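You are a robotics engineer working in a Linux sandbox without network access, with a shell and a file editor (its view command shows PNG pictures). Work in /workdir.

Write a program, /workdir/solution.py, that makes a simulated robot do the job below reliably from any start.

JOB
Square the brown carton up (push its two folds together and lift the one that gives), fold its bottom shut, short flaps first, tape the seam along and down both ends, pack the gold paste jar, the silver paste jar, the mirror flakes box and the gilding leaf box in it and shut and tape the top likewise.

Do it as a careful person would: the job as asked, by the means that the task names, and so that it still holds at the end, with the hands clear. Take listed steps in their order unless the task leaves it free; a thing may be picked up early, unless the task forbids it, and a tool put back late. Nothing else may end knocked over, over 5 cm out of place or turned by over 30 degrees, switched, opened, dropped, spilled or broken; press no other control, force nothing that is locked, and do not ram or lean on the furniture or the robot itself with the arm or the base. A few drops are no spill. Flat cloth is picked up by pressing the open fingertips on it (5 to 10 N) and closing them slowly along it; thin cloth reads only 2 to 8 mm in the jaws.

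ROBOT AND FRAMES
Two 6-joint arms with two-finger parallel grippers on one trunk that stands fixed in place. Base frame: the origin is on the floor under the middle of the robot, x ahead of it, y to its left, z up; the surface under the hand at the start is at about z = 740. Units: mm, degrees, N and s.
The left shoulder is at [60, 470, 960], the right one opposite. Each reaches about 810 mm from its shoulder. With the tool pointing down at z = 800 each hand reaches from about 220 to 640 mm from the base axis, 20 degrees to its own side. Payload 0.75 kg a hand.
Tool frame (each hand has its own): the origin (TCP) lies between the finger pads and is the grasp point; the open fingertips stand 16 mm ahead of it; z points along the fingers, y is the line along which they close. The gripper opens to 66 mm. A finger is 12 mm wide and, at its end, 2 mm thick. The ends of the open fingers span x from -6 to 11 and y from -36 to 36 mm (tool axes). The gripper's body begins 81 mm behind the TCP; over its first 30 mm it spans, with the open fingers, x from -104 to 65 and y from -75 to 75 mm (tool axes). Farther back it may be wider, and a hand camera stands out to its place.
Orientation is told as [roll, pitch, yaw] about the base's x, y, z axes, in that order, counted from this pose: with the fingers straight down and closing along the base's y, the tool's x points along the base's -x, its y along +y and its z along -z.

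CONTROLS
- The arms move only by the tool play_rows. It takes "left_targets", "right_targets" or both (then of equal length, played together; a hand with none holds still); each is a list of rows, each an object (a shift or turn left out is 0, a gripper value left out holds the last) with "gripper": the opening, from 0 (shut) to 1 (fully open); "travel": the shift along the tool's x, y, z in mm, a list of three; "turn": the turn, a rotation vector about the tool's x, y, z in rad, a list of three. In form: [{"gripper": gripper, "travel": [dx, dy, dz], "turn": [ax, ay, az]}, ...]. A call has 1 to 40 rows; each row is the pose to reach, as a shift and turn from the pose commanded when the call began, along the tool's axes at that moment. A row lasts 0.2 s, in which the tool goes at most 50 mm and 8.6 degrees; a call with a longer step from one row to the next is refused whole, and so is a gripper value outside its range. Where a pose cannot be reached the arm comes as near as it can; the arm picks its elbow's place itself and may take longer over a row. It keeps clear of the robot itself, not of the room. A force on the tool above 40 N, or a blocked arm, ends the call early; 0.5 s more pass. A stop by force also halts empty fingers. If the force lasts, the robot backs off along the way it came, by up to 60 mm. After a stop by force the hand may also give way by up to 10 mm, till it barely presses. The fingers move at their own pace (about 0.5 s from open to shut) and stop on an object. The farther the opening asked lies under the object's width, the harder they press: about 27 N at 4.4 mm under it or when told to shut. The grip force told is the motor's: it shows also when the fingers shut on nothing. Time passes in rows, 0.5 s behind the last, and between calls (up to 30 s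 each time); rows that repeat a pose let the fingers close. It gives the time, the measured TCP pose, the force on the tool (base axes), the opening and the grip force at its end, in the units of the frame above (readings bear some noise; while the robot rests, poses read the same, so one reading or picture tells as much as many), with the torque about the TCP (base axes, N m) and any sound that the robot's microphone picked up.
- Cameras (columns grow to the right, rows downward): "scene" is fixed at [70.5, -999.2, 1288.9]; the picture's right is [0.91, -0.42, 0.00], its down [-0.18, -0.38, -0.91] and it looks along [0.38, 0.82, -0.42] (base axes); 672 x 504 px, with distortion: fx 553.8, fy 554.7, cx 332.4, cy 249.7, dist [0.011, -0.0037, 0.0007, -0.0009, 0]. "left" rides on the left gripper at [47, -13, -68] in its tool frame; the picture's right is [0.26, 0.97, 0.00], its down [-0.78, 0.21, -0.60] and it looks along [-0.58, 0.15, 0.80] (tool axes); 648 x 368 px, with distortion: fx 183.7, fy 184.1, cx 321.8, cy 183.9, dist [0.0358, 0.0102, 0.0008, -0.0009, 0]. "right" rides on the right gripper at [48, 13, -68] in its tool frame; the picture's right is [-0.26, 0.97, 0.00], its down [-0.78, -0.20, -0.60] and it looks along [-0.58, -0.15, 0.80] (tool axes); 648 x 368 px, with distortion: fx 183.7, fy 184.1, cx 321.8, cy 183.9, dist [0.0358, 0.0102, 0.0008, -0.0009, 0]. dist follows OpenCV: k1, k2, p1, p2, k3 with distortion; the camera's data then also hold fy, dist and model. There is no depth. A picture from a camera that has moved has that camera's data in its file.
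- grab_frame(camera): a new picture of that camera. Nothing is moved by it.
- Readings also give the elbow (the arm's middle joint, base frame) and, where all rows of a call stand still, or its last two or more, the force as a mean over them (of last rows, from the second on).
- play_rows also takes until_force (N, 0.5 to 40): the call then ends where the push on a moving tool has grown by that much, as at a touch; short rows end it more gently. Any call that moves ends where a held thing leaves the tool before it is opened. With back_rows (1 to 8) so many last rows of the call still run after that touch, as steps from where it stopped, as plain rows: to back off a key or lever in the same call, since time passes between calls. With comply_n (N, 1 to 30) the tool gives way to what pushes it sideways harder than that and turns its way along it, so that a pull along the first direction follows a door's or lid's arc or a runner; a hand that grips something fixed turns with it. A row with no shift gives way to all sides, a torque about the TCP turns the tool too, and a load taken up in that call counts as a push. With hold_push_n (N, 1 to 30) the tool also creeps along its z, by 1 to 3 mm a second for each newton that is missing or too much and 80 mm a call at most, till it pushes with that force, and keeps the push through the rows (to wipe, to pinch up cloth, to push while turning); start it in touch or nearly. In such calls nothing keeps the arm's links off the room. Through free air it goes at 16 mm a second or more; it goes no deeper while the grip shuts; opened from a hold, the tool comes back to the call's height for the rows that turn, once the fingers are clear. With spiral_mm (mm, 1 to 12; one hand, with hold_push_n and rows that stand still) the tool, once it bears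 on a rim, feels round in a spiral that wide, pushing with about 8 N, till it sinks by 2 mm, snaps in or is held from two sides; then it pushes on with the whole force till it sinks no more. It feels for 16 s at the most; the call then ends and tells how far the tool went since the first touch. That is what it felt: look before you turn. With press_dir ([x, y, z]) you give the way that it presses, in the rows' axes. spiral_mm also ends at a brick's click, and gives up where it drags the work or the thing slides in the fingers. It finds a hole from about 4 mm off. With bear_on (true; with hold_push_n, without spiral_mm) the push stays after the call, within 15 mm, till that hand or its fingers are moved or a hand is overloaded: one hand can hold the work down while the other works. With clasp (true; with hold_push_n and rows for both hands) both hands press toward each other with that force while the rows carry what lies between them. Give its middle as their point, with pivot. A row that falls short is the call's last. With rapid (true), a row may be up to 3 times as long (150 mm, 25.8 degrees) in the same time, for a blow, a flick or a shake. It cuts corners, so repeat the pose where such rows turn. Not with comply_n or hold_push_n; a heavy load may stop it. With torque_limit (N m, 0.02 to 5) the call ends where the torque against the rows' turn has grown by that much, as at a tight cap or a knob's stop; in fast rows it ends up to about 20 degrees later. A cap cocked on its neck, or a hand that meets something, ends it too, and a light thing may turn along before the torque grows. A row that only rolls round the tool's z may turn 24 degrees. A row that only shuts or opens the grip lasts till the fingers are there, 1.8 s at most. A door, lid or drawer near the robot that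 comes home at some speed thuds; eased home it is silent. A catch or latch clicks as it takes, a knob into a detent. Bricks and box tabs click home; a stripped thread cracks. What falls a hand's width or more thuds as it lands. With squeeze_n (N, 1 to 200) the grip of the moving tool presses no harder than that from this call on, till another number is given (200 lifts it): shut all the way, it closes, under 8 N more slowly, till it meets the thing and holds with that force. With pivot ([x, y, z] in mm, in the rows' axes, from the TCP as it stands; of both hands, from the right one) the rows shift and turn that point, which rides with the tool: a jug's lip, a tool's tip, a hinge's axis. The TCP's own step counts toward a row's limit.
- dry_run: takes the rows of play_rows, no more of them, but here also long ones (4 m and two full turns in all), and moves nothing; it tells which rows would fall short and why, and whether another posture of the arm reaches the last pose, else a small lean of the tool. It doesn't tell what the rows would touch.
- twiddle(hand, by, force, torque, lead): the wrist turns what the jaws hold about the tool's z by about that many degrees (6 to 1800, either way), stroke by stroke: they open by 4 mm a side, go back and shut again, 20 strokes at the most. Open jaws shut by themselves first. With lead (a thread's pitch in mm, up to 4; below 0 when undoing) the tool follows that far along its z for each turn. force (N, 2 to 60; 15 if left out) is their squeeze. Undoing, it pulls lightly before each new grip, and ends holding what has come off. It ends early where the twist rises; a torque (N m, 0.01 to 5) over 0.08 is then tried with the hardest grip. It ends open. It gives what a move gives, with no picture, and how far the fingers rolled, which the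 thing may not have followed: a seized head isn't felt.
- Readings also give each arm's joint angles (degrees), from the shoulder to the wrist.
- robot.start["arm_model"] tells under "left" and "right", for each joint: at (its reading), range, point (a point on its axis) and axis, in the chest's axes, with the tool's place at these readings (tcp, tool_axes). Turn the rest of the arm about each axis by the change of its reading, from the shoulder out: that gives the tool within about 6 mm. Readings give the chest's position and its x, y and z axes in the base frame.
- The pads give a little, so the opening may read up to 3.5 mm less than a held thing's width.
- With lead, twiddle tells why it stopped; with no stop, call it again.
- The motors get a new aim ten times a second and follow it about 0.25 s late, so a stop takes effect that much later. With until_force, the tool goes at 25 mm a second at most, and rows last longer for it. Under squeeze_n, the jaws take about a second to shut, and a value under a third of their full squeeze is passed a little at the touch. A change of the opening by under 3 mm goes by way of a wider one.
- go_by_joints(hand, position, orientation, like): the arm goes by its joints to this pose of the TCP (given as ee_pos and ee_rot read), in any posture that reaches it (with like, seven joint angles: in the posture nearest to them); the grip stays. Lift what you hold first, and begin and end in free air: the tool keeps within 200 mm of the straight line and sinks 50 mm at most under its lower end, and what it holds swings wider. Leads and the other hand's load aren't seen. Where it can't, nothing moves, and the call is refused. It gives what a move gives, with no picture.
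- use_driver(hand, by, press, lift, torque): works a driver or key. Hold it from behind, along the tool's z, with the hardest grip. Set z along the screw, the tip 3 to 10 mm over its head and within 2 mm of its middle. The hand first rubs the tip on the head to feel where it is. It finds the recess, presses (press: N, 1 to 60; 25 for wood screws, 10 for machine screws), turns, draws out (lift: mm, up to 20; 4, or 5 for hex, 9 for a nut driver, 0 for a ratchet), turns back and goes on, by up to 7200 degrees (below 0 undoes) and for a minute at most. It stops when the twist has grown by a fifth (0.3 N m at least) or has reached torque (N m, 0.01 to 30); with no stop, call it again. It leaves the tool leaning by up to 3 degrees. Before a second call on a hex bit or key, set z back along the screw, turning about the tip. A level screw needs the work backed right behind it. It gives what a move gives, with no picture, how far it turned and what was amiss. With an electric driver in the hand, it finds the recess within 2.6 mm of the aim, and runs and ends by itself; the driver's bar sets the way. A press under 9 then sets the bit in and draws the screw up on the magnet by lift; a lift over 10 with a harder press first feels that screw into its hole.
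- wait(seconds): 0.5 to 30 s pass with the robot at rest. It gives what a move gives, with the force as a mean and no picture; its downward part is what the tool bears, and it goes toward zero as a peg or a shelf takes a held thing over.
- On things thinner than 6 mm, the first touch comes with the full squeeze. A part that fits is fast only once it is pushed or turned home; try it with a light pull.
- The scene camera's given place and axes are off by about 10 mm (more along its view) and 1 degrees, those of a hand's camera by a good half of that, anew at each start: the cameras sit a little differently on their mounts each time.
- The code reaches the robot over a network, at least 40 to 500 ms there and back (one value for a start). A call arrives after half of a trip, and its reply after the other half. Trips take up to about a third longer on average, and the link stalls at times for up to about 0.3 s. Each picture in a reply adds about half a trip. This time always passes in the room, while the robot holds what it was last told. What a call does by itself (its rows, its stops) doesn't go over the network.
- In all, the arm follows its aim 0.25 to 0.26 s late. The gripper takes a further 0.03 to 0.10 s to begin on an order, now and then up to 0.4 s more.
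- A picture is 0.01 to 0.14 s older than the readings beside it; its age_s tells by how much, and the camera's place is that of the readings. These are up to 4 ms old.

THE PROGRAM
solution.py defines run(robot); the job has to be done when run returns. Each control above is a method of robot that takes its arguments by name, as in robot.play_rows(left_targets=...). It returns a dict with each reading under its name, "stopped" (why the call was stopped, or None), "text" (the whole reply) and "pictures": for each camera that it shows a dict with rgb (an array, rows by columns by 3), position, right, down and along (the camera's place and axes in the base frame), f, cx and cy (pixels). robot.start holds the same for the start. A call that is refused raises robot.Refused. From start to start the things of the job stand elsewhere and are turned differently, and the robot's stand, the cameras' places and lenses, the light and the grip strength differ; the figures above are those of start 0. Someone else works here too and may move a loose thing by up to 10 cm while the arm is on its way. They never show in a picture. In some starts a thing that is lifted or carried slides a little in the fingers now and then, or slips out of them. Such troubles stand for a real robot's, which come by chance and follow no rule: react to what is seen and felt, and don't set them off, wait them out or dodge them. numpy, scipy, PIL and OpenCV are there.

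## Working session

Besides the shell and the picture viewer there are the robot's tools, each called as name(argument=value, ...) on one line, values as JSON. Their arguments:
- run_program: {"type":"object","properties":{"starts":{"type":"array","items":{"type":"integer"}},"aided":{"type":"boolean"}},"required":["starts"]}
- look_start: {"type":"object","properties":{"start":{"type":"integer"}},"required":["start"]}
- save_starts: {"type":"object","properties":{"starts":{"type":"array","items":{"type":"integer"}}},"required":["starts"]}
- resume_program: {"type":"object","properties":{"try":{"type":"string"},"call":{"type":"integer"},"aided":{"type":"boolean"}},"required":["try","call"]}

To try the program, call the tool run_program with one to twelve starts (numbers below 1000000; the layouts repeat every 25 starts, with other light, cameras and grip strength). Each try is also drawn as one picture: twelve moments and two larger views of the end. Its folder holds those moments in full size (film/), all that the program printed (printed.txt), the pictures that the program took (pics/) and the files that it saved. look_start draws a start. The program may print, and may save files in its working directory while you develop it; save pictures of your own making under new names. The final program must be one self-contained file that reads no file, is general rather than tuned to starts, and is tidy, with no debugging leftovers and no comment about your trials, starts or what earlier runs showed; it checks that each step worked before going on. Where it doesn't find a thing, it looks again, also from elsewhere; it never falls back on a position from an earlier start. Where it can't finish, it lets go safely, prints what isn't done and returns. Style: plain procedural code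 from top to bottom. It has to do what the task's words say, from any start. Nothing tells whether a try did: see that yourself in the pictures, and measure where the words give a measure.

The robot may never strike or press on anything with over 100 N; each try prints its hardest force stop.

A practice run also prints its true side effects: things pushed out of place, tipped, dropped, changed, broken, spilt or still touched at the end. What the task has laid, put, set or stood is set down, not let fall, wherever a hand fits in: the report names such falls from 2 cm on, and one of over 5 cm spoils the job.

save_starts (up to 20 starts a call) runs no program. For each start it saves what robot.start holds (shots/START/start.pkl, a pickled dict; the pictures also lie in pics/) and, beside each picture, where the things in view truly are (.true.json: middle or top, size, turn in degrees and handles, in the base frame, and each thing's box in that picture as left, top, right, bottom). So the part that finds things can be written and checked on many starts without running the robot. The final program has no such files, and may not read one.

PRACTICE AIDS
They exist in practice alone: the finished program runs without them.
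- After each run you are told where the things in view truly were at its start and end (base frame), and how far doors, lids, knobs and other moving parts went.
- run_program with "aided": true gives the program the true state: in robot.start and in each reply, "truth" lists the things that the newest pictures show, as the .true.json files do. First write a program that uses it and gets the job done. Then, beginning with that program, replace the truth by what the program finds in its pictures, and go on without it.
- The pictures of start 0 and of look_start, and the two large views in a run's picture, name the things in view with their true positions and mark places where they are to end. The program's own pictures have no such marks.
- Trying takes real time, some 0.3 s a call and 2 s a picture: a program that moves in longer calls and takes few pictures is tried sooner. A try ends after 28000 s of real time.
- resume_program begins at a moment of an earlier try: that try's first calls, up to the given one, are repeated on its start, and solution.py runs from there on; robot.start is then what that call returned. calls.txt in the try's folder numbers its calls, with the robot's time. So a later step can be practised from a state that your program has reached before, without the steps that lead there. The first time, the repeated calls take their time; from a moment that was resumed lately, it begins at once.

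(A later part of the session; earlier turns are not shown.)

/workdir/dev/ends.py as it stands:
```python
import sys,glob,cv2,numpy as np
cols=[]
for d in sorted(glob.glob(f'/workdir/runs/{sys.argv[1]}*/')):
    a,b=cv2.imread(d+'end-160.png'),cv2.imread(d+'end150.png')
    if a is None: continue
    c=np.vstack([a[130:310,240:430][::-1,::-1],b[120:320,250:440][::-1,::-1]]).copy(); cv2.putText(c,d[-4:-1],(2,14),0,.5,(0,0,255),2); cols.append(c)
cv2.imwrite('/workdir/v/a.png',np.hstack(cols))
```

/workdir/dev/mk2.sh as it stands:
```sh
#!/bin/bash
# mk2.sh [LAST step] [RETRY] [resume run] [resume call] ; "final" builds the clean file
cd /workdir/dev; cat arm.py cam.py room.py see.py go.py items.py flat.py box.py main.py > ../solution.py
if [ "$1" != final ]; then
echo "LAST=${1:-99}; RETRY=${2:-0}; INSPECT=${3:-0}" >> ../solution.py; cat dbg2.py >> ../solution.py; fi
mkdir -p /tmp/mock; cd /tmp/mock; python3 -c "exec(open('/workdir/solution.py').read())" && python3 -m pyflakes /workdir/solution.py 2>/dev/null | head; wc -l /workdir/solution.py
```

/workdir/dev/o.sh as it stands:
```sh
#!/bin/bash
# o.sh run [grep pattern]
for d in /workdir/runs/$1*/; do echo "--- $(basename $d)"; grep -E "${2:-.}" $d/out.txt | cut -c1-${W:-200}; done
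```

run_program(starts=[215,202,205,210,211,216,219,220,223,212], aided=true)

```text
start 215: the program ran to its end; ended at 944 s after 582 calls; force stops 0; side effects: none; picture: runs/064_start215/film.png
truly, at the start (base frame, mm): brown carton middle [361.0, -93.0, 742.0], turned -103.0 degrees; gold paste jar middle [306.0, 98.0, 758.0], turned -125.0 degrees; brown carton inside top [322.0, -84.0, 813.0], turned -103.0 degrees; silver paste jar middle [406.0, 68.0, 758.0], turned -105.0 degrees; mirror flakes box middle [576.0, 168.0, 757.0], turned -172.0 degrees; gilding leaf box middle [598.0, -18.0, 754.0], turned 166.0 degrees; brown carton back wall middle [330.0, -229.0, 751.0], turned to 178.0 degrees (shut 90.0, open 0.0); brown carton back bottom flap middle [251.0, -211.0, 751.0], turned to 0.0 degrees (shut 90.0, open 0.0); brown carton left wall middle [368.0, -63.0, 748.0], turned to 2.0 degrees (shut 90.0, open 0.0); brown carton front bottom flap middle [282.0, -75.0, 742.0], turned to 0.0 degrees (shut 90.0, open 0.0); brown carton left bottom flap middle [292.0, -46.0, 748.0], turned to 0.0 degrees (shut 90.0, open 0.0); brown carton back top flap middle [409.0, -247.0, 751.0], turned to 0.0 degrees (shut 90.0, open 0.0); brown carton front top flap middle [440.0, -111.0, 742.0], turned to 0.0 degrees (shut 90.0, open 0.0); brown carton left top flap middle [443.0, -81.0, 748.0], turned to 0.0 degrees (shut 90.0, open 0.0); red tape gun middle [425.0, -416.0, 769.0], turned 2.0 degrees
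truly, at the end (base frame, mm): brown carton middle [377.0, 42.0, 787.0], turned -11.0 degrees; brown carton left wall middle [265.0, -10.0, 787.0], turned to 88.8 degrees (shut 90.0, open 0.0); brown carton left top flap middle [301.0, -16.0, 829.0], turned to 90.0 degrees (shut 90.0, open 0.0); brown carton back top flap middle [360.0, -65.0, 833.0], turned to 89.9 degrees (shut 90.0, open 0.0); brown carton front top flap middle [371.0, 7.0, 833.0], turned to 90.3 degrees (shut 90.0, open 0.0); brown carton back wall middle [354.0, -100.0, 787.0], turned to 91.2 degrees (shut 90.0, open 0.0); brown carton right top flap middle [430.0, -41.0, 829.0], turned to 90.0 degrees (shut 90.0, open 0.0); brown carton right wall middle [466.0, -47.0, 787.0], turned to 88.8 degrees (shut 90.0, open 0.0)
truly, parts that move: brown carton back wall turns from 90 (shut) to 0 (open) degrees: 178 at the start, 45 to 178 on the way, 91.2 at the end; brown carton back bottom flap turns from 90 (shut) to 0 (open) degrees: 0 at the start, -8.9 to 90.4 on the way, 90 at the end; brown carton left wall turns from 90 (shut) to 0 (open) degrees: 2 at the start, 2 to 135 on the way, 88.8 at the end; brown carton front bottom flap turns from 90 (shut) to 0 (open) degrees: 0 at the start, -2.7 to 90.4 on the way, 90 at the end; brown carton left bottom flap turns from 90 (shut) to 0 (open) degrees: 0 at the start, 0 to 151.9 on the way, 89.7 at the end; brown carton back top flap turns from 90 (shut) to 0 (open) degrees: 0 at the start, -98.8 to 90.3 on the way, 89.9 at the end; brown carton front top flap turns from 90 (shut) to 0 (open) degrees: 0 at the start, -95.4 to 90.3 on the way, 90.3 at the end; brown carton left top flap turns from 90 (shut) to 0 (open) degrees: 0 at the start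, 0 to 131.2 on the way, 90 at the end

start 202: the program ran to its end; ended at 913 s after 517 calls; force stops 0; side effects: none; picture: runs/064_start202/film.png
truly, at the start (base frame, mm): brown carton middle [356.0, -129.0, 742.0], turned -99.0 degrees; gold paste jar middle [399.0, 54.0, 758.0], turned 35.0 degrees; brown carton inside top [317.0, -122.0, 813.0], turned -99.0 degrees; silver paste jar middle [325.0, 143.0, 758.0], turned 152.0 degrees; mirror flakes box middle [587.0, 32.0, 757.0], turned -8.0 degrees; gilding leaf box middle [578.0, 155.0, 754.0], turned -120.0 degrees; brown carton left wall middle [361.0, -99.0, 748.0], turned to 2.0 degrees (shut 90.0, open 0.0); brown carton left bottom flap middle [285.0, -86.0, 748.0], turned to 0.0 degrees (shut 90.0, open 0.0); brown carton front bottom flap middle [276.0, -115.0, 742.0], turned to 0.0 degrees (shut 90.0, open 0.0); brown carton back wall middle [333.0, -267.0, 751.0], turned to 178.0 degrees (shut 90.0, open 0.0); brown carton back bottom flap middle [253.0, -253.0, 751.0], turned to 0.0 degrees (shut 90.0, open 0.0); brown carton left top flap middle [437.0, -112.0, 748.0], turned to 0.0 degrees (shut 90.0, open 0.0); brown carton front top flap middle [436.0, -142.0, 742.0], turned to 0.0 degrees (shut 90.0, open 0.0); brown carton right wall middle [328.0, -297.0, 744.0], turned to 2.0 degrees (shut 90.0, open 0.0); brown carton right bottom flap middle [252.0, -284.0, 744.0], turned to -0.0 degrees (shut 90.0, open 0.0); brown carton back top flap middle [413.0, -280.0, 751.0], turned to 0.0 degrees (shut 90.0, open 0.0)
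truly, at the end (base frame, mm): brown carton middle [380.0, 38.0, 787.0], turned -13.0 degrees; brown carton left wall middle [265.0, -9.0, 787.0], turned to 89.3 degrees (shut 90.0, open 0.0); brown carton left top flap middle [300.0, -17.0, 829.0], turned to 90.0 degrees (shut 90.0, open 0.0); brown carton back top flap middle [357.0, -67.0, 833.0], turned to 90.2 degrees (shut 90.0, open 0.0); brown carton front top flap middle [372.0, 3.0, 833.0], turned to 90.3 degrees (shut 90.0, open 0.0); brown carton back wall middle [349.0, -102.0, 787.0], turned to 90.7 degrees (shut 90.0, open 0.0); brown carton right top flap middle [429.0, -48.0, 829.0], turned to 90.0 degrees (shut 90.0, open 0.0); brown carton right wall middle [463.0, -55.0, 787.0], turned to 89.3 degrees (shut 90.0, open 0.0)
truly, parts that move: brown carton left wall turns from 90 (shut) to 0 (open) degrees: 2 at the start, 2 to 135 on the way, 89.3 at the end; brown carton left bottom flap turns from 90 (shut) to 0 (open) degrees: 0 at the start, 0 to 155.3 on the way, 89.7 at the end; brown carton front bottom flap turns from 90 (shut) to 0 (open) degrees: 0 at the start, -1.8 to 90.4 on the way, 90 at the end; brown carton back wall turns from 90 (shut) to 0 (open) degrees: 178 at the start, 45 to 178 on the way, 90.7 at the end; brown carton back bottom flap turns from 90 (shut) to 0 (open) degrees: 0 at the start, -9.5 to 90.4 on the way, 90 at the end; brown carton left top flap turns from 90 (shut) to 0 (open) degrees: 0 at the start, 0 to 131.2 on the way, 90 at the end; brown carton front top flap turns from 90 (shut) to 0 (open) degrees: 0 at the start, -95.2 to 90.3 on the way, 90.3 at the end; brown carton right wall turns from 90 (shut) to 0 (open) degrees: 2 at the start, 2 to 135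 on the way, 89.3 at the end

start 205: the program ran to its end; ended at 871 s after 535 calls; force stops 0; side effects: none; picture: runs/064_start205/film.png
truly, at the start (base frame, mm): brown carton middle [350.0, -120.0, 742.0], turned -85.0 degrees; gold paste jar middle [514.0, 111.0, 758.0], turned 76.0 degrees; brown carton inside top [310.0, -123.0, 813.0], turned -85.0 degrees; silver paste jar middle [278.0, 116.0, 758.0], turned 64.0 degrees; mirror flakes box middle [611.0, 84.0, 757.0], turned 2.0 degrees; gilding leaf box middle [560.0, -101.0, 754.0], turned -116.0 degrees; brown carton back bottom flap middle [281.0, -266.0, 751.0], turned to 0.0 degrees (shut 90.0, open 0.0); brown carton back wall middle [362.0, -259.0, 751.0], turned to 178.0 degrees (shut 90.0, open 0.0); brown carton front bottom flap middle [269.0, -127.0, 742.0], turned to 0.0 degrees (shut 90.0, open 0.0); brown carton left bottom flap middle [270.0, -96.0, 748.0], turned to 0.0 degrees (shut 90.0, open 0.0); brown carton left wall middle [347.0, -90.0, 748.0], turned to 2.0 degrees (shut 90.0, open 0.0); brown carton back top flap middle [443.0, -252.0, 751.0], turned to 0.0 degrees (shut 90.0, open 0.0); brown carton left top flap middle [424.0, -83.0, 748.0], turned to 0.0 degrees (shut 90.0, open 0.0); brown carton front top flap middle [431.0, -113.0, 742.0], turned to 0.0 degrees (shut 90.0, open 0.0)
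truly, at the end (base frame, mm): brown carton middle [386.0, 34.0, 787.0], turned -12.0 degrees; brown carton left wall middle [271.0, -15.0, 787.0], turned to 90.4 degrees (shut 90.0, open 0.0); brown carton left top flap middle [305.0, -23.0, 829.0], turned to 90.0 degrees (shut 90.0, open 0.0); brown carton back top flap middle [362.0, -71.0, 833.0], turned to 89.8 degrees (shut 90.0, open 0.0); brown carton front top flap middle [378.0, -1.0, 833.0], turned to 90.3 degrees (shut 90.0, open 0.0); brown carton back wall middle [355.0, -106.0, 787.0], turned to 89.6 degrees (shut 90.0, open 0.0); brown carton right top flap middle [435.0, -49.0, 829.0], turned to 90.0 degrees (shut 90.0, open 0.0); brown carton right wall middle [470.0, -57.0, 787.0], turned to 90.4 degrees (shut 90.0, open 0.0)
truly, parts that move: brown carton back bottom flap turns from 90 (shut) to 0 (open) degrees: 0 at the start, -9.7 to 90.4 on the way, 90 at the end; brown carton back wall turns from 90 (shut) to 0 (open) degrees: 178 at the start, 45 to 178 on the way, 89.6 at the end; brown carton front bottom flap turns from 90 (shut) to 0 (open) degrees: 0 at the start, -1.4 to 90.4 on the way, 90 at the end; brown carton left bottom flap turns from 90 (shut) to 0 (open) degrees: 0 at the start, 0 to 153.5 on the way, 89.7 at the end; brown carton left wall turns from 90 (shut) to 0 (open) degrees: 2 at the start, 2 to 135 on the way, 90.4 at the end; brown carton back top flap turns from 90 (shut) to 0 (open) degrees: 0 at the start, -98.4 to 90.3 on the way, 89.8 at the end; brown carton left top flap turns from 90 (shut) to 0 (open) degrees: 0 at the start, 0 to 130.2 on the way, 90 at the end; brown carton front top flap turns from 90 (shut) to 0 (open) degrees: 0 at the start, -97.4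 to 90.3 on the way, 90.3 at the end

start 210: the program ran to its end; ended at 1012 s after 560 calls; force stops 0; side effects: none; picture: runs/064_start210/film.png
truly, at the start (base frame, mm): brown carton middle [395.0, -96.0, 742.0], turned -75.0 degrees; gold paste jar middle [622.0, 70.0, 758.0], turned -94.0 degrees; brown carton inside top [357.0, -107.0, 813.0], turned -75.0 degrees; silver paste jar middle [356.0, 73.0, 758.0], turned 31.0 degrees; mirror flakes box middle [367.0, 219.0, 757.0], turned -1.0 degrees; gilding leaf box middle [528.0, 106.0, 754.0], turned 15.0 degrees; brown carton left bottom flap middle [312.0, -88.0, 748.0], turned to 0.0 degrees (shut 90.0, open 0.0); brown carton front bottom flap middle [317.0, -118.0, 742.0], turned to 0.0 degrees (shut 90.0, open 0.0); brown carton left wall middle [387.0, -67.0, 748.0], turned to 2.0 degrees (shut 90.0, open 0.0); brown carton back bottom flap middle [353.0, -253.0, 751.0], turned to 0.0 degrees (shut 90.0, open 0.0); brown carton left top flap middle [462.0, -47.0, 748.0], turned to 0.0 degrees (shut 90.0, open 0.0); brown carton back wall middle [432.0, -231.0, 751.0], turned to 178.0 degrees (shut 90.0, open 0.0); brown carton front top flap middle [474.0, -75.0, 742.0], turned to 0.0 degrees (shut 90.0, open 0.0); brown carton right bottom flap middle [365.0, -281.0, 744.0], turned to -0.0 degrees (shut 90.0, open 0.0); brown carton right wall middle [440.0, -261.0, 744.0], turned to 2.0 degrees (shut 90.0, open 0.0); brown carton back top flap middle [510.0, -210.0, 751.0], turned to 0.0 degrees (shut 90.0, open 0.0)
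truly, at the end (base frame, mm): brown carton middle [388.0, 39.0, 787.0], turned -15.0 degrees; brown carton left wall middle [272.0, -5.0, 787.0], turned to 89.0 degrees (shut 90.0, open 0.0); brown carton left top flap middle [307.0, -13.0, 829.0], turned to 89.9 degrees (shut 90.0, open 0.0); brown carton back top flap middle [363.0, -66.0, 833.0], turned to 90.2 degrees (shut 90.0, open 0.0); brown carton front top flap middle [379.0, 4.0, 833.0], turned to 90.3 degrees (shut 90.0, open 0.0); brown carton back wall middle [353.0, -101.0, 787.0], turned to 91.0 degrees (shut 90.0, open 0.0); brown carton back bottom flap middle [363.0, -66.0, 742.0], turned to 90.0 degrees (shut 90.0, open 0.0); brown carton right top flap middle [435.0, -48.0, 829.0], turned to 89.9 degrees (shut 90.0, open 0.0); brown carton right wall middle [469.0, -57.0, 787.0], turned to 89.0 degrees (shut 90.0, open 0.0)
truly, parts that move: brown carton left bottom flap turns from 90 (shut) to 0 (open) degrees: 0 at the start, 0 to 151.3 on the way, 89.7 at the end; brown carton front bottom flap turns from 90 (shut) to 0 (open) degrees: 0 at the start, -1.5 to 90.4 on the way, 90 at the end; brown carton left wall turns from 90 (shut) to 0 (open) degrees: 2 at the start, 2 to 135 on the way, 89 at the end; brown carton back bottom flap turns from 90 (shut) to 0 (open) degrees: 0 at the start, -10.5 to 90.4 on the way, 90 at the end; brown carton left top flap turns from 90 (shut) to 0 (open) degrees: 0 at the start, 0 to 130.6 on the way, 89.9 at the end; brown carton back wall turns from 90 (shut) to 0 (open) degrees: 178 at the start, 45 to 178 on the way, 91 at the end; brown carton front top flap turns from 90 (shut) to 0 (open) degrees: 0 at the start, -97.8 to 90.3 on the way, 90.3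 at the end; brown carton right bottom flap turns from 90 (shut) to 0 (open) degrees: -0 at the start, -0 to 153.6 on the way, 89.7 at the end

start 211: the program ran to its end; ended at 979 s after 537 calls; force stops 0; side effects: none; picture: runs/064_start211/film.png
truly, at the start (base frame, mm): brown carton middle [406.0, -83.0, 742.0], turned -37.0 degrees; gold paste jar middle [437.0, 130.0, 758.0], turned -61.0 degrees; brown carton inside top [382.0, -115.0, 813.0], turned -37.0 degrees; silver paste jar middle [317.0, 242.0, 758.0], turned 62.0 degrees; mirror flakes box middle [636.0, 163.0, 757.0], turned -32.0 degrees; gilding leaf box middle [495.0, 259.0, 754.0], turned 168.0 degrees; brown carton left bottom flap middle [335.0, -127.0, 748.0], turned to 0.0 degrees (shut 90.0, open 0.0); brown carton front bottom flap middle [357.0, -148.0, 742.0], turned to 0.0 degrees (shut 90.0, open 0.0); brown carton left wall middle [382.0, -65.0, 748.0], turned to 2.0 degrees (shut 90.0, open 0.0); brown carton back bottom flap middle [469.0, -232.0, 751.0], turned to 0.0 degrees (shut 90.0, open 0.0); brown carton left top flap middle [428.0, -3.0, 748.0], turned to 0.0 degrees (shut 90.0, open 0.0); brown carton back wall middle [518.0, -167.0, 751.0], turned to 178.0 degrees (shut 90.0, open 0.0); brown carton front top flap middle [455.0, -18.0, 742.0], turned to 0.0 degrees (shut 90.0, open 0.0); brown carton right bottom flap middle [496.0, -247.0, 744.0], turned to -0.0 degrees (shut 90.0, open 0.0); brown carton right wall middle [542.0, -185.0, 744.0], turned to 2.0 degrees (shut 90.0, open 0.0); brown carton back top flap middle [567.0, -102.0, 751.0], turned to 0.0 degrees (shut 90.0, open 0.0)
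truly, at the end (base frame, mm): brown carton middle [385.0, 36.0, 787.0], turned -11.0 degrees; brown carton left wall middle [272.0, -15.0, 787.0], turned to 89.4 degrees (shut 90.0, open 0.0); brown carton left top flap middle [307.0, -21.0, 829.0], turned to 90.0 degrees (shut 90.0, open 0.0); brown carton back top flap middle [366.0, -70.0, 833.0], turned to 90.1 degrees (shut 90.0, open 0.0); brown carton front top flap middle [378.0, 1.0, 833.0], turned to 90.3 degrees (shut 90.0, open 0.0); brown carton back wall middle [359.0, -105.0, 787.0], turned to 90.6 degrees (shut 90.0, open 0.0); brown carton back bottom flap middle [366.0, -70.0, 742.0], turned to 90.0 degrees (shut 90.0, open 0.0); brown carton right wall middle [472.0, -54.0, 787.0], turned to 89.4 degrees (shut 90.0, open 0.0); red tape gun middle [436.0, -404.0, 769.0], turned 14.0 degrees
truly, parts that move: brown carton left bottom flap turns from 90 (shut) to 0 (open) degrees: 0 at the start, 0 to 157.1 on the way, 89.7 at the end; brown carton front bottom flap turns from 90 (shut) to 0 (open) degrees: 0 at the start, -1 to 90.3 on the way, 90 at the end; brown carton left wall turns from 90 (shut) to 0 (open) degrees: 2 at the start, 2 to 135 on the way, 89.4 at the end; brown carton back bottom flap turns from 90 (shut) to 0 (open) degrees: 0 at the start, -9.2 to 90.4 on the way, 90 at the end; brown carton left top flap turns from 90 (shut) to 0 (open) degrees: 0 at the start, 0 to 131.1 on the way, 90 at the end; brown carton back wall turns from 90 (shut) to 0 (open) degrees: 178 at the start, 45 to 178 on the way, 90.6 at the end; brown carton front top flap turns from 90 (shut) to 0 (open) degrees: 0 at the start, -93.5 to 90.3 on the way, 90.3 at the end; brown carton right bottom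 flap turns from 90 (shut) to 0 (open) degrees: -0 at the start, -0.2 to 152 on the way, 89.7 at the end

start 216: the program ran to its end; ended at 920 s after 516 calls; force stops 0; side effects: none; picture: runs/064_start216/film.png
truly, at the start (base frame, mm): brown carton middle [371.0, -129.0, 742.0], turned -69.0 degrees; gold paste jar middle [306.0, 206.0, 758.0], turned -113.0 degrees; brown carton inside top [334.0, -143.0, 813.0], turned -69.0 degrees; silver paste jar middle [565.0, 169.0, 758.0], turned 111.0 degrees; mirror flakes box middle [337.0, 93.0, 757.0], turned 121.0 degrees; gilding leaf box middle [454.0, 64.0, 754.0], turned 109.0 degrees; brown carton left wall middle [360.0, -101.0, 748.0], turned to 2.0 degrees (shut 90.0, open 0.0); brown carton back wall middle [421.0, -260.0, 751.0], turned to 178.0 degrees (shut 90.0, open 0.0); brown carton left bottom flap middle [288.0, -128.0, 748.0], turned to 0.0 degrees (shut 90.0, open 0.0); brown carton left top flap middle [433.0, -73.0, 748.0], turned to 0.0 degrees (shut 90.0, open 0.0); brown carton front bottom flap middle [295.0, -158.0, 742.0], turned to 0.0 degrees (shut 90.0, open 0.0); brown carton front top flap middle [447.0, -100.0, 742.0], turned to 0.0 degrees (shut 90.0, open 0.0); brown carton back bottom flap middle [345.0, -289.0, 751.0], turned to 0.0 degrees (shut 90.0, open 0.0); brown carton back top flap middle [497.0, -231.0, 751.0], turned to 0.0 degrees (shut 90.0, open 0.0); brown carton right wall middle [432.0, -288.0, 744.0], turned to 2.0 degrees (shut 90.0, open 0.0); brown carton right bottom flap middle [359.0, -315.0, 744.0], turned to -0.0 degrees (shut 90.0, open 0.0)
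truly, at the end (base frame, mm): brown carton middle [385.0, 35.0, 787.0], turned -11.0 degrees; brown carton left wall middle [271.0, -15.0, 787.0], turned to 90.5 degrees (shut 90.0, open 0.0); brown carton left top flap middle [306.0, -23.0, 829.0], turned to 90.0 degrees (shut 90.0, open 0.0); brown carton back top flap middle [363.0, -71.0, 833.0], turned to 90.1 degrees (shut 90.0, open 0.0); brown carton front top flap middle [378.0, 0.0, 833.0], turned to 90.3 degrees (shut 90.0, open 0.0); brown carton back wall middle [356.0, -106.0, 787.0], turned to 89.5 degrees (shut 90.0, open 0.0); brown carton back bottom flap middle [363.0, -71.0, 742.0], turned to 90.0 degrees (shut 90.0, open 0.0); brown carton right top flap middle [436.0, -48.0, 829.0], turned to 90.0 degrees (shut 90.0, open 0.0); brown carton right wall middle [471.0, -55.0, 787.0], turned to 90.5 degrees (shut 90.0, open 0.0)
truly, parts that move: brown carton left wall turns from 90 (shut) to 0 (open) degrees: 2 at the start, 2 to 135 on the way, 90.5 at the end; brown carton back wall turns from 90 (shut) to 0 (open) degrees: 178 at the start, 45 to 178 on the way, 89.5 at the end; brown carton left bottom flap turns from 90 (shut) to 0 (open) degrees: 0 at the start, 0 to 153.3 on the way, 89.7 at the end; brown carton left top flap turns from 90 (shut) to 0 (open) degrees: 0 at the start, 0 to 131.3 on the way, 90 at the end; brown carton front bottom flap turns from 90 (shut) to 0 (open) degrees: 0 at the start, -1.2 to 90.3 on the way, 90 at the end; brown carton front top flap turns from 90 (shut) to 0 (open) degrees: 0 at the start, -96.8 to 90.3 on the way, 90.3 at the end; brown carton back bottom flap turns from 90 (shut) to 0 (open) degrees: 0 at the start, -9.5 to 90.3 on the way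, 90 at the end; brown carton back top flap turns from 90 (shut) to 0 (open) degrees: 0 at the start, -100 to 90.3 on the way, 90.1 at the end

start 219: the program ran to its end; ended at 912 s after 563 calls; force stops 0; side effects: none; picture: runs/064_start219/film.png
truly, at the start (base frame, mm): brown carton middle [446.0, -75.0, 742.0], turned -84.0 degrees; gold paste jar middle [464.0, 104.0, 758.0], turned -72.0 degrees; brown carton inside top [406.0, -80.0, 813.0], turned -84.0 degrees; silver paste jar middle [322.0, 161.0, 758.0], turned 116.0 degrees; mirror flakes box middle [536.0, 230.0, 757.0], turned -18.0 degrees; gilding leaf box middle [639.0, 115.0, 754.0], turned 107.0 degrees; brown carton back bottom flap middle [380.0, -223.0, 751.0], turned to 0.0 degrees (shut 90.0, open 0.0); brown carton front bottom flap middle [365.0, -84.0, 742.0], turned to 0.0 degrees (shut 90.0, open 0.0); brown carton left bottom flap middle [365.0, -54.0, 748.0], turned to 0.0 degrees (shut 90.0, open 0.0); brown carton right bottom flap middle [387.0, -253.0, 744.0], turned to -0.0 degrees (shut 90.0, open 0.0); brown carton back wall middle [461.0, -215.0, 751.0], turned to 178.0 degrees (shut 90.0, open 0.0); brown carton left wall middle [442.0, -46.0, 748.0], turned to 2.0 degrees (shut 90.0, open 0.0); brown carton left top flap middle [519.0, -37.0, 748.0], turned to 0.0 degrees (shut 90.0, open 0.0); brown carton back top flap middle [542.0, -206.0, 751.0], turned to 0.0 degrees (shut 90.0, open 0.0); brown carton front top flap middle [527.0, -67.0, 742.0], turned to 0.0 degrees (shut 90.0, open 0.0); red tape gun middle [429.0, -413.0, 769.0], turned 18.0 degrees
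truly, at the end (base frame, mm): brown carton middle [395.0, 35.0, 787.0], turned -15.0 degrees; brown carton left wall middle [278.0, -9.0, 787.0], turned to 89.8 degrees (shut 90.0, open 0.0); brown carton left top flap middle [313.0, -18.0, 829.0], turned to 90.0 degrees (shut 90.0, open 0.0); brown carton back top flap middle [368.0, -70.0, 833.0], turned to 90.1 degrees (shut 90.0, open 0.0); brown carton front top flap middle [386.0, 0.0, 833.0], turned to 90.3 degrees (shut 90.0, open 0.0); brown carton back wall middle [359.0, -104.0, 787.0], turned to 90.2 degrees (shut 90.0, open 0.0)
truly, parts that move: brown carton back bottom flap turns from 90 (shut) to 0 (open) degrees: 0 at the start, -9.2 to 90.3 on the way, 90 at the end; brown carton front bottom flap turns from 90 (shut) to 0 (open) degrees: 0 at the start, -3.3 to 90.3 on the way, 90 at the end; brown carton left bottom flap turns from 90 (shut) to 0 (open) degrees: 0 at the start, 0 to 150.4 on the way, 89.7 at the end; brown carton right bottom flap turns from 90 (shut) to 0 (open) degrees: -0 at the start, -0 to 150.4 on the way, 89.7 at the end; brown carton back wall turns from 90 (shut) to 0 (open) degrees: 178 at the start, 45 to 178 on the way, 90.2 at the end; brown carton left wall turns from 90 (shut) to 0 (open) degrees: 2 at the start, 2 to 135 on the way, 89.8 at the end; brown carton left top flap turns from 90 (shut) to 0 (open) degrees: 0 at the start, 0 to 128.6 on the way, 90 at the end; brown carton back top flap turns from 90 (shut) to 0 (open) degrees: 0 at the start, -100.8 to 90.3 on the way, 90.1 at the end

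start 220: the program ran to its end; ended at 1012 s after 568 calls; force stops 0; side effects: none; picture: runs/064_start220/film.png
truly, at the start (base frame, mm): brown carton middle [438.0, -174.0, 742.0], turned -60.0 degrees; gold paste jar middle [294.0, -27.0, 758.0], turned 60.0 degrees; brown carton inside top [403.0, -194.0, 813.0], turned -60.0 degrees; silver paste jar middle [473.0, 138.0, 758.0], turned -171.0 degrees; mirror flakes box middle [432.0, 3.0, 757.0], turned -130.0 degrees; gilding leaf box middle [560.0, 60.0, 754.0], turned 3.0 degrees; brown carton left bottom flap middle [356.0, -186.0, 748.0], turned to 0.0 degrees (shut 90.0, open 0.0); brown carton front bottom flap middle [367.0, -214.0, 742.0], turned to 0.0 degrees (shut 90.0, open 0.0); brown carton left wall middle [423.0, -148.0, 748.0], turned to 2.0 degrees (shut 90.0, open 0.0); brown carton back bottom flap middle [437.0, -336.0, 751.0], turned to 0.0 degrees (shut 90.0, open 0.0); brown carton back wall middle [508.0, -295.0, 751.0], turned to 178.0 degrees (shut 90.0, open 0.0); brown carton right bottom flap middle [456.0, -360.0, 744.0], turned to -0.0 degrees (shut 90.0, open 0.0); brown carton left top flap middle [490.0, -109.0, 748.0], turned to 0.0 degrees (shut 90.0, open 0.0); brown carton front top flap middle [508.0, -133.0, 742.0], turned to 0.0 degrees (shut 90.0, open 0.0); brown carton back top flap middle [578.0, -254.0, 751.0], turned to 0.0 degrees (shut 90.0, open 0.0); red tape gun middle [436.0, -530.0, 769.0], turned 21.0 degrees
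truly, at the end (base frame, mm): brown carton middle [383.0, 36.0, 787.0], turned -12.0 degrees; brown carton left wall middle [269.0, -13.0, 787.0], turned to 89.9 degrees (shut 90.0, open 0.0); brown carton left top flap middle [304.0, -20.0, 829.0], turned to 90.0 degrees (shut 90.0, open 0.0); brown carton back top flap middle [361.0, -69.0, 833.0], turned to 90.1 degrees (shut 90.0, open 0.0); brown carton front top flap middle [376.0, 2.0, 833.0], turned to 90.3 degrees (shut 90.0, open 0.0); brown carton back wall middle [353.0, -104.0, 787.0], turned to 90.1 degrees (shut 90.0, open 0.0); brown carton back bottom flap middle [361.0, -69.0, 742.0], turned to 90.0 degrees (shut 90.0, open 0.0); brown carton right wall middle [468.0, -55.0, 787.0], turned to 89.9 degrees (shut 90.0, open 0.0)
truly, parts that move: brown carton left bottom flap turns from 90 (shut) to 0 (open) degrees: 0 at the start, 0 to 155 on the way, 89.7 at the end; brown carton front bottom flap turns from 90 (shut) to 0 (open) degrees: 0 at the start, 0 to 90.4 on the way, 90 at the end; brown carton left wall turns from 90 (shut) to 0 (open) degrees: 2 at the start, 2 to 135 on the way, 89.9 at the end; brown carton back bottom flap turns from 90 (shut) to 0 (open) degrees: 0 at the start, -10.4 to 90.4 on the way, 90 at the end; brown carton back wall turns from 90 (shut) to 0 (open) degrees: 178 at the start, 45 to 178 on the way, 90.1 at the end; brown carton right bottom flap turns from 90 (shut) to 0 (open) degrees: -0 at the start, -0.2 to 153.5 on the way, 89.7 at the end; brown carton left top flap turns from 90 (shut) to 0 (open) degrees: 0 at the start, 0 to 131.2 on the way, 90 at the end; brown carton front top flap turns from 90 (shut) to 0 (open) degrees: 0 at the start, -94.6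 to 90.3 on the way, 90.3 at the end

start 223: the program ran to its end; ended at 896 s after 576 calls; force stops 0; side effects: none; picture: runs/064_start223/film.png
truly, at the start (base frame, mm): brown carton middle [439.0, -281.0, 742.0], turned -76.0 degrees; gold paste jar middle [305.0, -81.0, 758.0], turned 82.0 degrees; brown carton inside top [401.0, -291.0, 813.0], turned -76.0 degrees; silver paste jar middle [314.0, 85.0, 758.0], turned -169.0 degrees; mirror flakes box middle [420.0, -78.0, 757.0], turned -63.0 degrees; gilding leaf box middle [646.0, -159.0, 754.0], turned -56.0 degrees; brown carton left bottom flap middle [357.0, -272.0, 748.0], turned to 0.0 degrees (shut 90.0, open 0.0); brown carton front bottom flap middle [361.0, -302.0, 742.0], turned to 0.0 degrees (shut 90.0, open 0.0); brown carton left wall middle [432.0, -252.0, 748.0], turned to 2.0 degrees (shut 90.0, open 0.0); brown carton back bottom flap middle [396.0, -437.0, 751.0], turned to 0.0 degrees (shut 90.0, open 0.0); brown carton back wall middle [474.0, -417.0, 751.0], turned to 178.0 degrees (shut 90.0, open 0.0); brown carton right bottom flap middle [407.0, -465.0, 744.0], turned to -0.0 degrees (shut 90.0, open 0.0); brown carton left top flap middle [507.0, -233.0, 748.0], turned to 0.0 degrees (shut 90.0, open 0.0); brown carton front top flap middle [518.0, -261.0, 742.0], turned to 0.0 degrees (shut 90.0, open 0.0); brown carton back top flap middle [553.0, -397.0, 751.0], turned to 0.0 degrees (shut 90.0, open 0.0); brown carton right top flap middle [557.0, -427.0, 744.0], turned to -0.0 degrees (shut 90.0, open 0.0)
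truly, at the end (base frame, mm): brown carton middle [388.0, 37.0, 787.0], turned -15.0 degrees; brown carton left wall middle [271.0, -6.0, 787.0], turned to 90.1 degrees (shut 90.0, open 0.0); brown carton left top flap middle [306.0, -15.0, 829.0], turned to 90.0 degrees (shut 90.0, open 0.0); brown carton back top flap middle [360.0, -67.0, 833.0], turned to 90.1 degrees (shut 90.0, open 0.0); brown carton front top flap middle [379.0, 3.0, 833.0], turned to 90.3 degrees (shut 90.0, open 0.0); brown carton back wall middle [351.0, -102.0, 787.0], turned to 89.9 degrees (shut 90.0, open 0.0); brown carton back bottom flap middle [360.0, -67.0, 742.0], turned to 90.0 degrees (shut 90.0, open 0.0); brown carton right wall middle [468.0, -59.0, 787.0], turned to 90.1 degrees (shut 90.0, open 0.0)
truly, parts that move: brown carton left bottom flap turns from 90 (shut) to 0 (open) degrees: 0 at the start, 0 to 152.2 on the way, 89.7 at the end; brown carton front bottom flap turns from 90 (shut) to 0 (open) degrees: 0 at the start, -1.5 to 90.3 on the way, 90 at the end; brown carton left wall turns from 90 (shut) to 0 (open) degrees: 2 at the start, 2 to 135 on the way, 90.1 at the end; brown carton back bottom flap turns from 90 (shut) to 0 (open) degrees: 0 at the start, -9.3 to 90.3 on the way, 90 at the end; brown carton back wall turns from 90 (shut) to 0 (open) degrees: 178 at the start, 45 to 178 on the way, 89.9 at the end; brown carton right bottom flap turns from 90 (shut) to 0 (open) degrees: -0 at the start, -0 to 150.6 on the way, 89.7 at the end; brown carton left top flap turns from 90 (shut) to 0 (open) degrees: 0 at the start, 0 to 124.1 on the way, 90 at the end; brown carton front top flap turns from 90 (shut) to 0 (open) degrees: 0 at the start,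 -92.6 to 90.3 on the way, 90.3 at the end

start 212: the program ran to its end; ended at 978 s after 535 calls; force stops 0; side effects: none; picture: runs/064_start212/film.png
truly, at the start (base frame, mm): brown carton middle [446.0, -203.0, 742.0], turned -70.0 degrees; gold paste jar middle [365.0, 152.0, 758.0], turned 120.0 degrees; brown carton inside top [408.0, -217.0, 813.0], turned -70.0 degrees; silver paste jar middle [492.0, 133.0, 758.0], turned 171.0 degrees; mirror flakes box middle [492.0, 27.0, 757.0], turned -150.0 degrees; gilding leaf box middle [605.0, 34.0, 754.0], turned 72.0 degrees; brown carton left bottom flap middle [363.0, -201.0, 748.0], turned to 0.0 degrees (shut 90.0, open 0.0); brown carton front bottom flap middle [369.0, -231.0, 742.0], turned to 0.0 degrees (shut 90.0, open 0.0); brown carton left wall middle [435.0, -175.0, 748.0], turned to 2.0 degrees (shut 90.0, open 0.0); brown carton left top flap middle [508.0, -149.0, 748.0], turned to 0.0 degrees (shut 90.0, open 0.0); brown carton back bottom flap middle [417.0, -362.0, 751.0], turned to 0.0 degrees (shut 90.0, open 0.0); brown carton front top flap middle [522.0, -176.0, 742.0], turned to 0.0 degrees (shut 90.0, open 0.0); brown carton back wall middle [493.0, -335.0, 751.0], turned to 178.0 degrees (shut 90.0, open 0.0); brown carton right bottom flap middle [431.0, -389.0, 744.0], turned to -0.0 degrees (shut 90.0, open 0.0); brown carton back top flap middle [570.0, -307.0, 751.0], turned to 0.0 degrees (shut 90.0, open 0.0)
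truly, at the end (base frame, mm): brown carton middle [380.0, 33.0, 787.0], turned -12.0 degrees; brown carton left wall middle [264.0, -15.0, 787.0], turned to 91.2 degrees (shut 90.0, open 0.0); brown carton left top flap middle [298.0, -23.0, 829.0], turned to 89.9 degrees (shut 90.0, open 0.0); brown carton back top flap middle [354.0, -72.0, 833.0], turned to 90.1 degrees (shut 90.0, open 0.0); brown carton front top flap middle [372.0, -2.0, 833.0], turned to 90.2 degrees (shut 90.0, open 0.0); brown carton back wall middle [346.0, -106.0, 787.0], turned to 88.8 degrees (shut 90.0, open 0.0); brown carton back bottom flap middle [354.0, -72.0, 742.0], turned to 90.0 degrees (shut 90.0, open 0.0); brown carton right wall middle [463.0, -58.0, 787.0], turned to 91.2 degrees (shut 90.0, open 0.0)
truly, parts that move: brown carton left bottom flap turns from 90 (shut) to 0 (open) degrees: 0 at the start, 0 to 150.9 on the way, 89.7 at the end; brown carton front bottom flap turns from 90 (shut) to 0 (open) degrees: 0 at the start, -0.2 to 90.4 on the way, 90 at the end; brown carton left wall turns from 90 (shut) to 0 (open) degrees: 2 at the start, 2 to 135 on the way, 91.2 at the end; brown carton left top flap turns from 90 (shut) to 0 (open) degrees: 0 at the start, 0 to 130.9 on the way, 89.9 at the end; brown carton back bottom flap turns from 90 (shut) to 0 (open) degrees: 0 at the start, -10.2 to 90.4 on the way, 90 at the end; brown carton front top flap turns from 90 (shut) to 0 (open) degrees: 0 at the start, -95.1 to 90.3 on the way, 90.2 at the end; brown carton back wall turns from 90 (shut) to 0 (open) degrees: 178 at the start, 45 to 178 on the way, 88.8 at the end; brown carton right bottom flap turns from 90 (shut) to 0 (open) degrees: -0 at the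 start, -0 to 151.6 on the way, 89.7 at the end
```

```bash
cd /workdir/dev && python3 ends.py 064; ./o.sh 064 'TROUBLE|STOPPED|thud|MISSING' | grep -v crease_short | uniq | head -60
```

```text
--- 064_start202
--- 064_start205
--- 064_start210
--- 064_start211
--- 064_start212
--- 064_start215
#283 STOPPED >pack:1953 stopped in row 9 (left hand): the held thing left the tool; the commanded pose is now the measured one
#283 heard >pack:1953 thud
TROUBLE Trouble('stopped in row 9 (left hand): the held thing left the tool; the commanded pose is now the measured one') [('pack', 1953), ('travel', 923), ('play', 253)]
  #291 MISSING >find_carton:1060 ['gold paste jar']
--- 064_start216
--- 064_start219
#333 STOPPED >pack:1953 stopped in row 1 (left hand): the held thing left the tool; the commanded pose is now the measured one
TROUBLE Trouble('stopped in row 1 (left hand): the held thing left the tool; the commanded pose is now the measured one') [('pack', 1953), ('travel', 923), ('play', 253)]
--- 064_start220
--- 064_start223
#202 STOPPED tape>lay_tape:1832 stopped in row 9 (right hand): the held thing left the tool; the commanded pose is now the measured one
TROUBLE Trouble('stopped in row 9 (right hand): the held thing left the tool; the commanded pose is now the measured one') [('tape_seam', 1875), ('lay_tape', 1832), ('approach_carton', 1071), ('travel
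```

View /workdir/v/a.png

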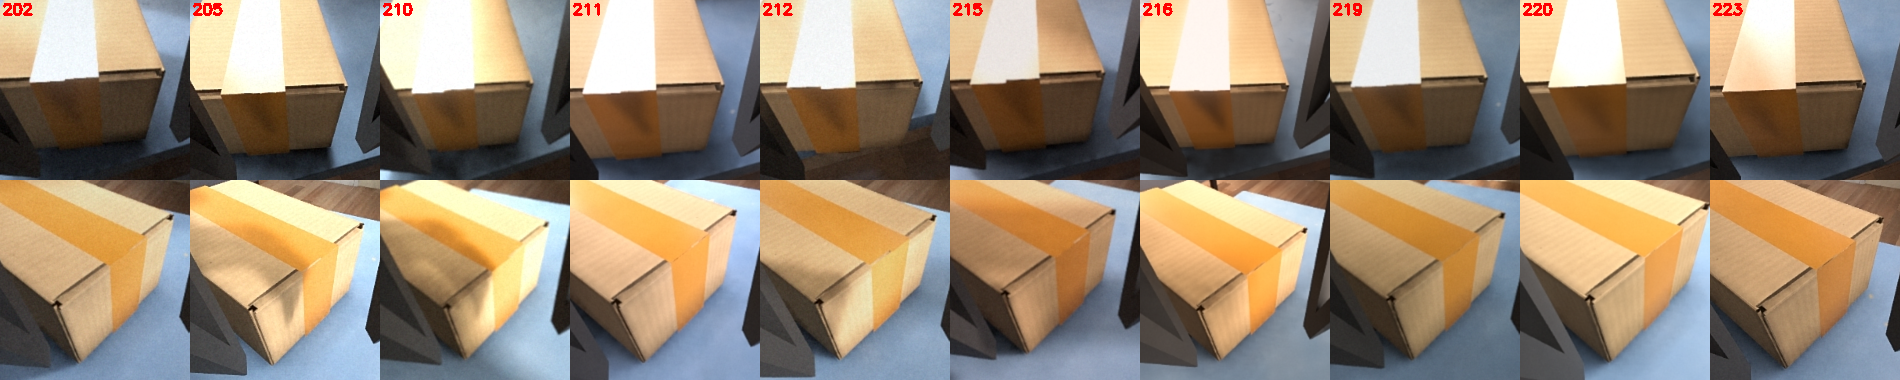

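```bash
cd /workdir/dev && ./mk2.sh final && wc /workdir/solution.py && grep -n -i 'truth\|open(\|imwrite\|dbg\|debug' /workdir/solution.py | head; cat ends.py; ls /workdir/runs/064_start215
```

```text
2024 /workdir/solution.py
 2024 12712 91183 /workdir/solution.py
import sys,glob,cv2,numpy as np
cols=[]
for d in sorted(glob.glob(f'/workdir/runs/{sys.argv[1]}*/')):
    a,b=cv2.imread(d+'end-160.png'),cv2.imread(d+'end150.png')
    if a is None: continue
    c=np.vstack([a[130:310,240:430][::-1,::-1],b[120:320,250:440][::-1,::-1]]).copy(); cv2.putText(c,d[-4:-1],(2,14),0,.5,(0,0,255),2); cols.append(c)
cv2.imwrite('/workdir/v/a.png',np.hstack(cols))
calls.txt
end-160.png
end150.png
film
film.png
fits.pkl
out.txt
pics
printed.txt
s004_left.jpg
s005_right.jpg
s007_left.jpg
s008_right.jpg
s010_left.jpg
s011_right.jpg
s013_left.jpg
s014_right.jpg
s016_left.jpg
s017_right.jpg
s019_left.jpg
s020_right.jpg
s022_left.jpg
s023_right.jpg
s025_left.jpg
s026_right.jpg
s027_scene.jpg
s029_left.jpg
s031_left.jpg
s040_left.jpg
s042_left.jpg
s044_left.jpg
s053_left.jpg
s055_left.jpg
s056_right.jpg
s057_scene.jpg
s065_right.jpg
s066_left.jpg
s067_scene.jpg
s069_left.jpg
s070_right.jpg
s071_scene.jpg
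s090_right.jpg
s091_left.jpg
s092_scene.jpg
s094_left.jpg
s095_right.jpg
s096_scene.jpg
s106_right.jpg
s107_left.jpg
s108_scene.jpg
s110_left.jpg
s111_right.jpg
s112_scene.jpg
s121_right.jpg
s122_left.jpg
s123_scene.jpg
s125_left.jpg
s126_right.jpg
s127_scene.jpg
s139_left.jpg
s140_right.jpg
s141_scene.jpg
s153_right.jpg
s154_left.jpg
s155_scene.jpg
s157_left.jpg
s158_right.jpg
s159_scene.jpg
s167_right.jpg
s168_left.jpg
s169_scene.jpg
s171_right.jpg
s179_right.jpg
s180_scene.jpg
s182_left.jpg
s183_right.jpg
s184_scene.jpg
s188_left.jpg
s189_right.jpg
s212_left.jpg
s213_right.jpg
s214_scene.jpg
s238_right.jpg
s240_right.jpg
s241_left.jpg
s242_scene.jpg
s244_left.jpg
s245_right.jpg
s246_scene.jpg
s260_right.jpg
s261_left.jpg
s262_scene.jpg
s264_left.jpg
s265_right.jpg
s266_scene.jpg
s273_right.jpg
s274_left.jpg
s275_scene.jpg
s277_left.jpg
s279_left.jpg
s289_right.jpg
s290_left.jpg
s291_scene.jpg
s293_left.jpg
s294_right.jpg
s295_scene.jpg
s298_left.jpg
s300_left.jpg
s329_right.jpg
s330_left.jpg
s331_scene.jpg
s333_left.jpg
s335_left.jpg
s362_right.jpg
s363_left.jpg
s364_scene.jpg
s366_left.jpg
s369_left.jpg
s397_right.jpg
s398_left.jpg
s399_scene.jpg
s401_left.jpg
s408_left.jpg
s410_left.jpg
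s418_left.jpg
s420_left.jpg
s423_left.jpg
s439_right.jpg
s440_left.jpg
s441_scene.jpg
s443_left.jpg
s444_right.jpg
s445_scene.jpg
s452_right.jpg
s453_left.jpg
s454_scene.jpg
s456_left.jpg
s457_right.jpg
s458_scene.jpg
s467_right.jpg
s468_left.jpg
s469_scene.jpg
s471_left.jpg
s472_right.jpg
s473_scene.jpg
s493_right.jpg
s494_left.jpg
s495_scene.jpg
s497_right.jpg
s508_right.jpg
s509_scene.jpg
s511_left.jpg
s512_right.jpg
s513_scene.jpg
s517_left.jpg
s518_right.jpg
s536_left.jpg
s537_right.jpg
s538_scene.jpg
s572_right.jpg
s574_right.jpg
s575_left.jpg
s576_scene.jpg
s580_right.jpg
s582_right.jpg
solution.py
states.pkl
trace.txt
```

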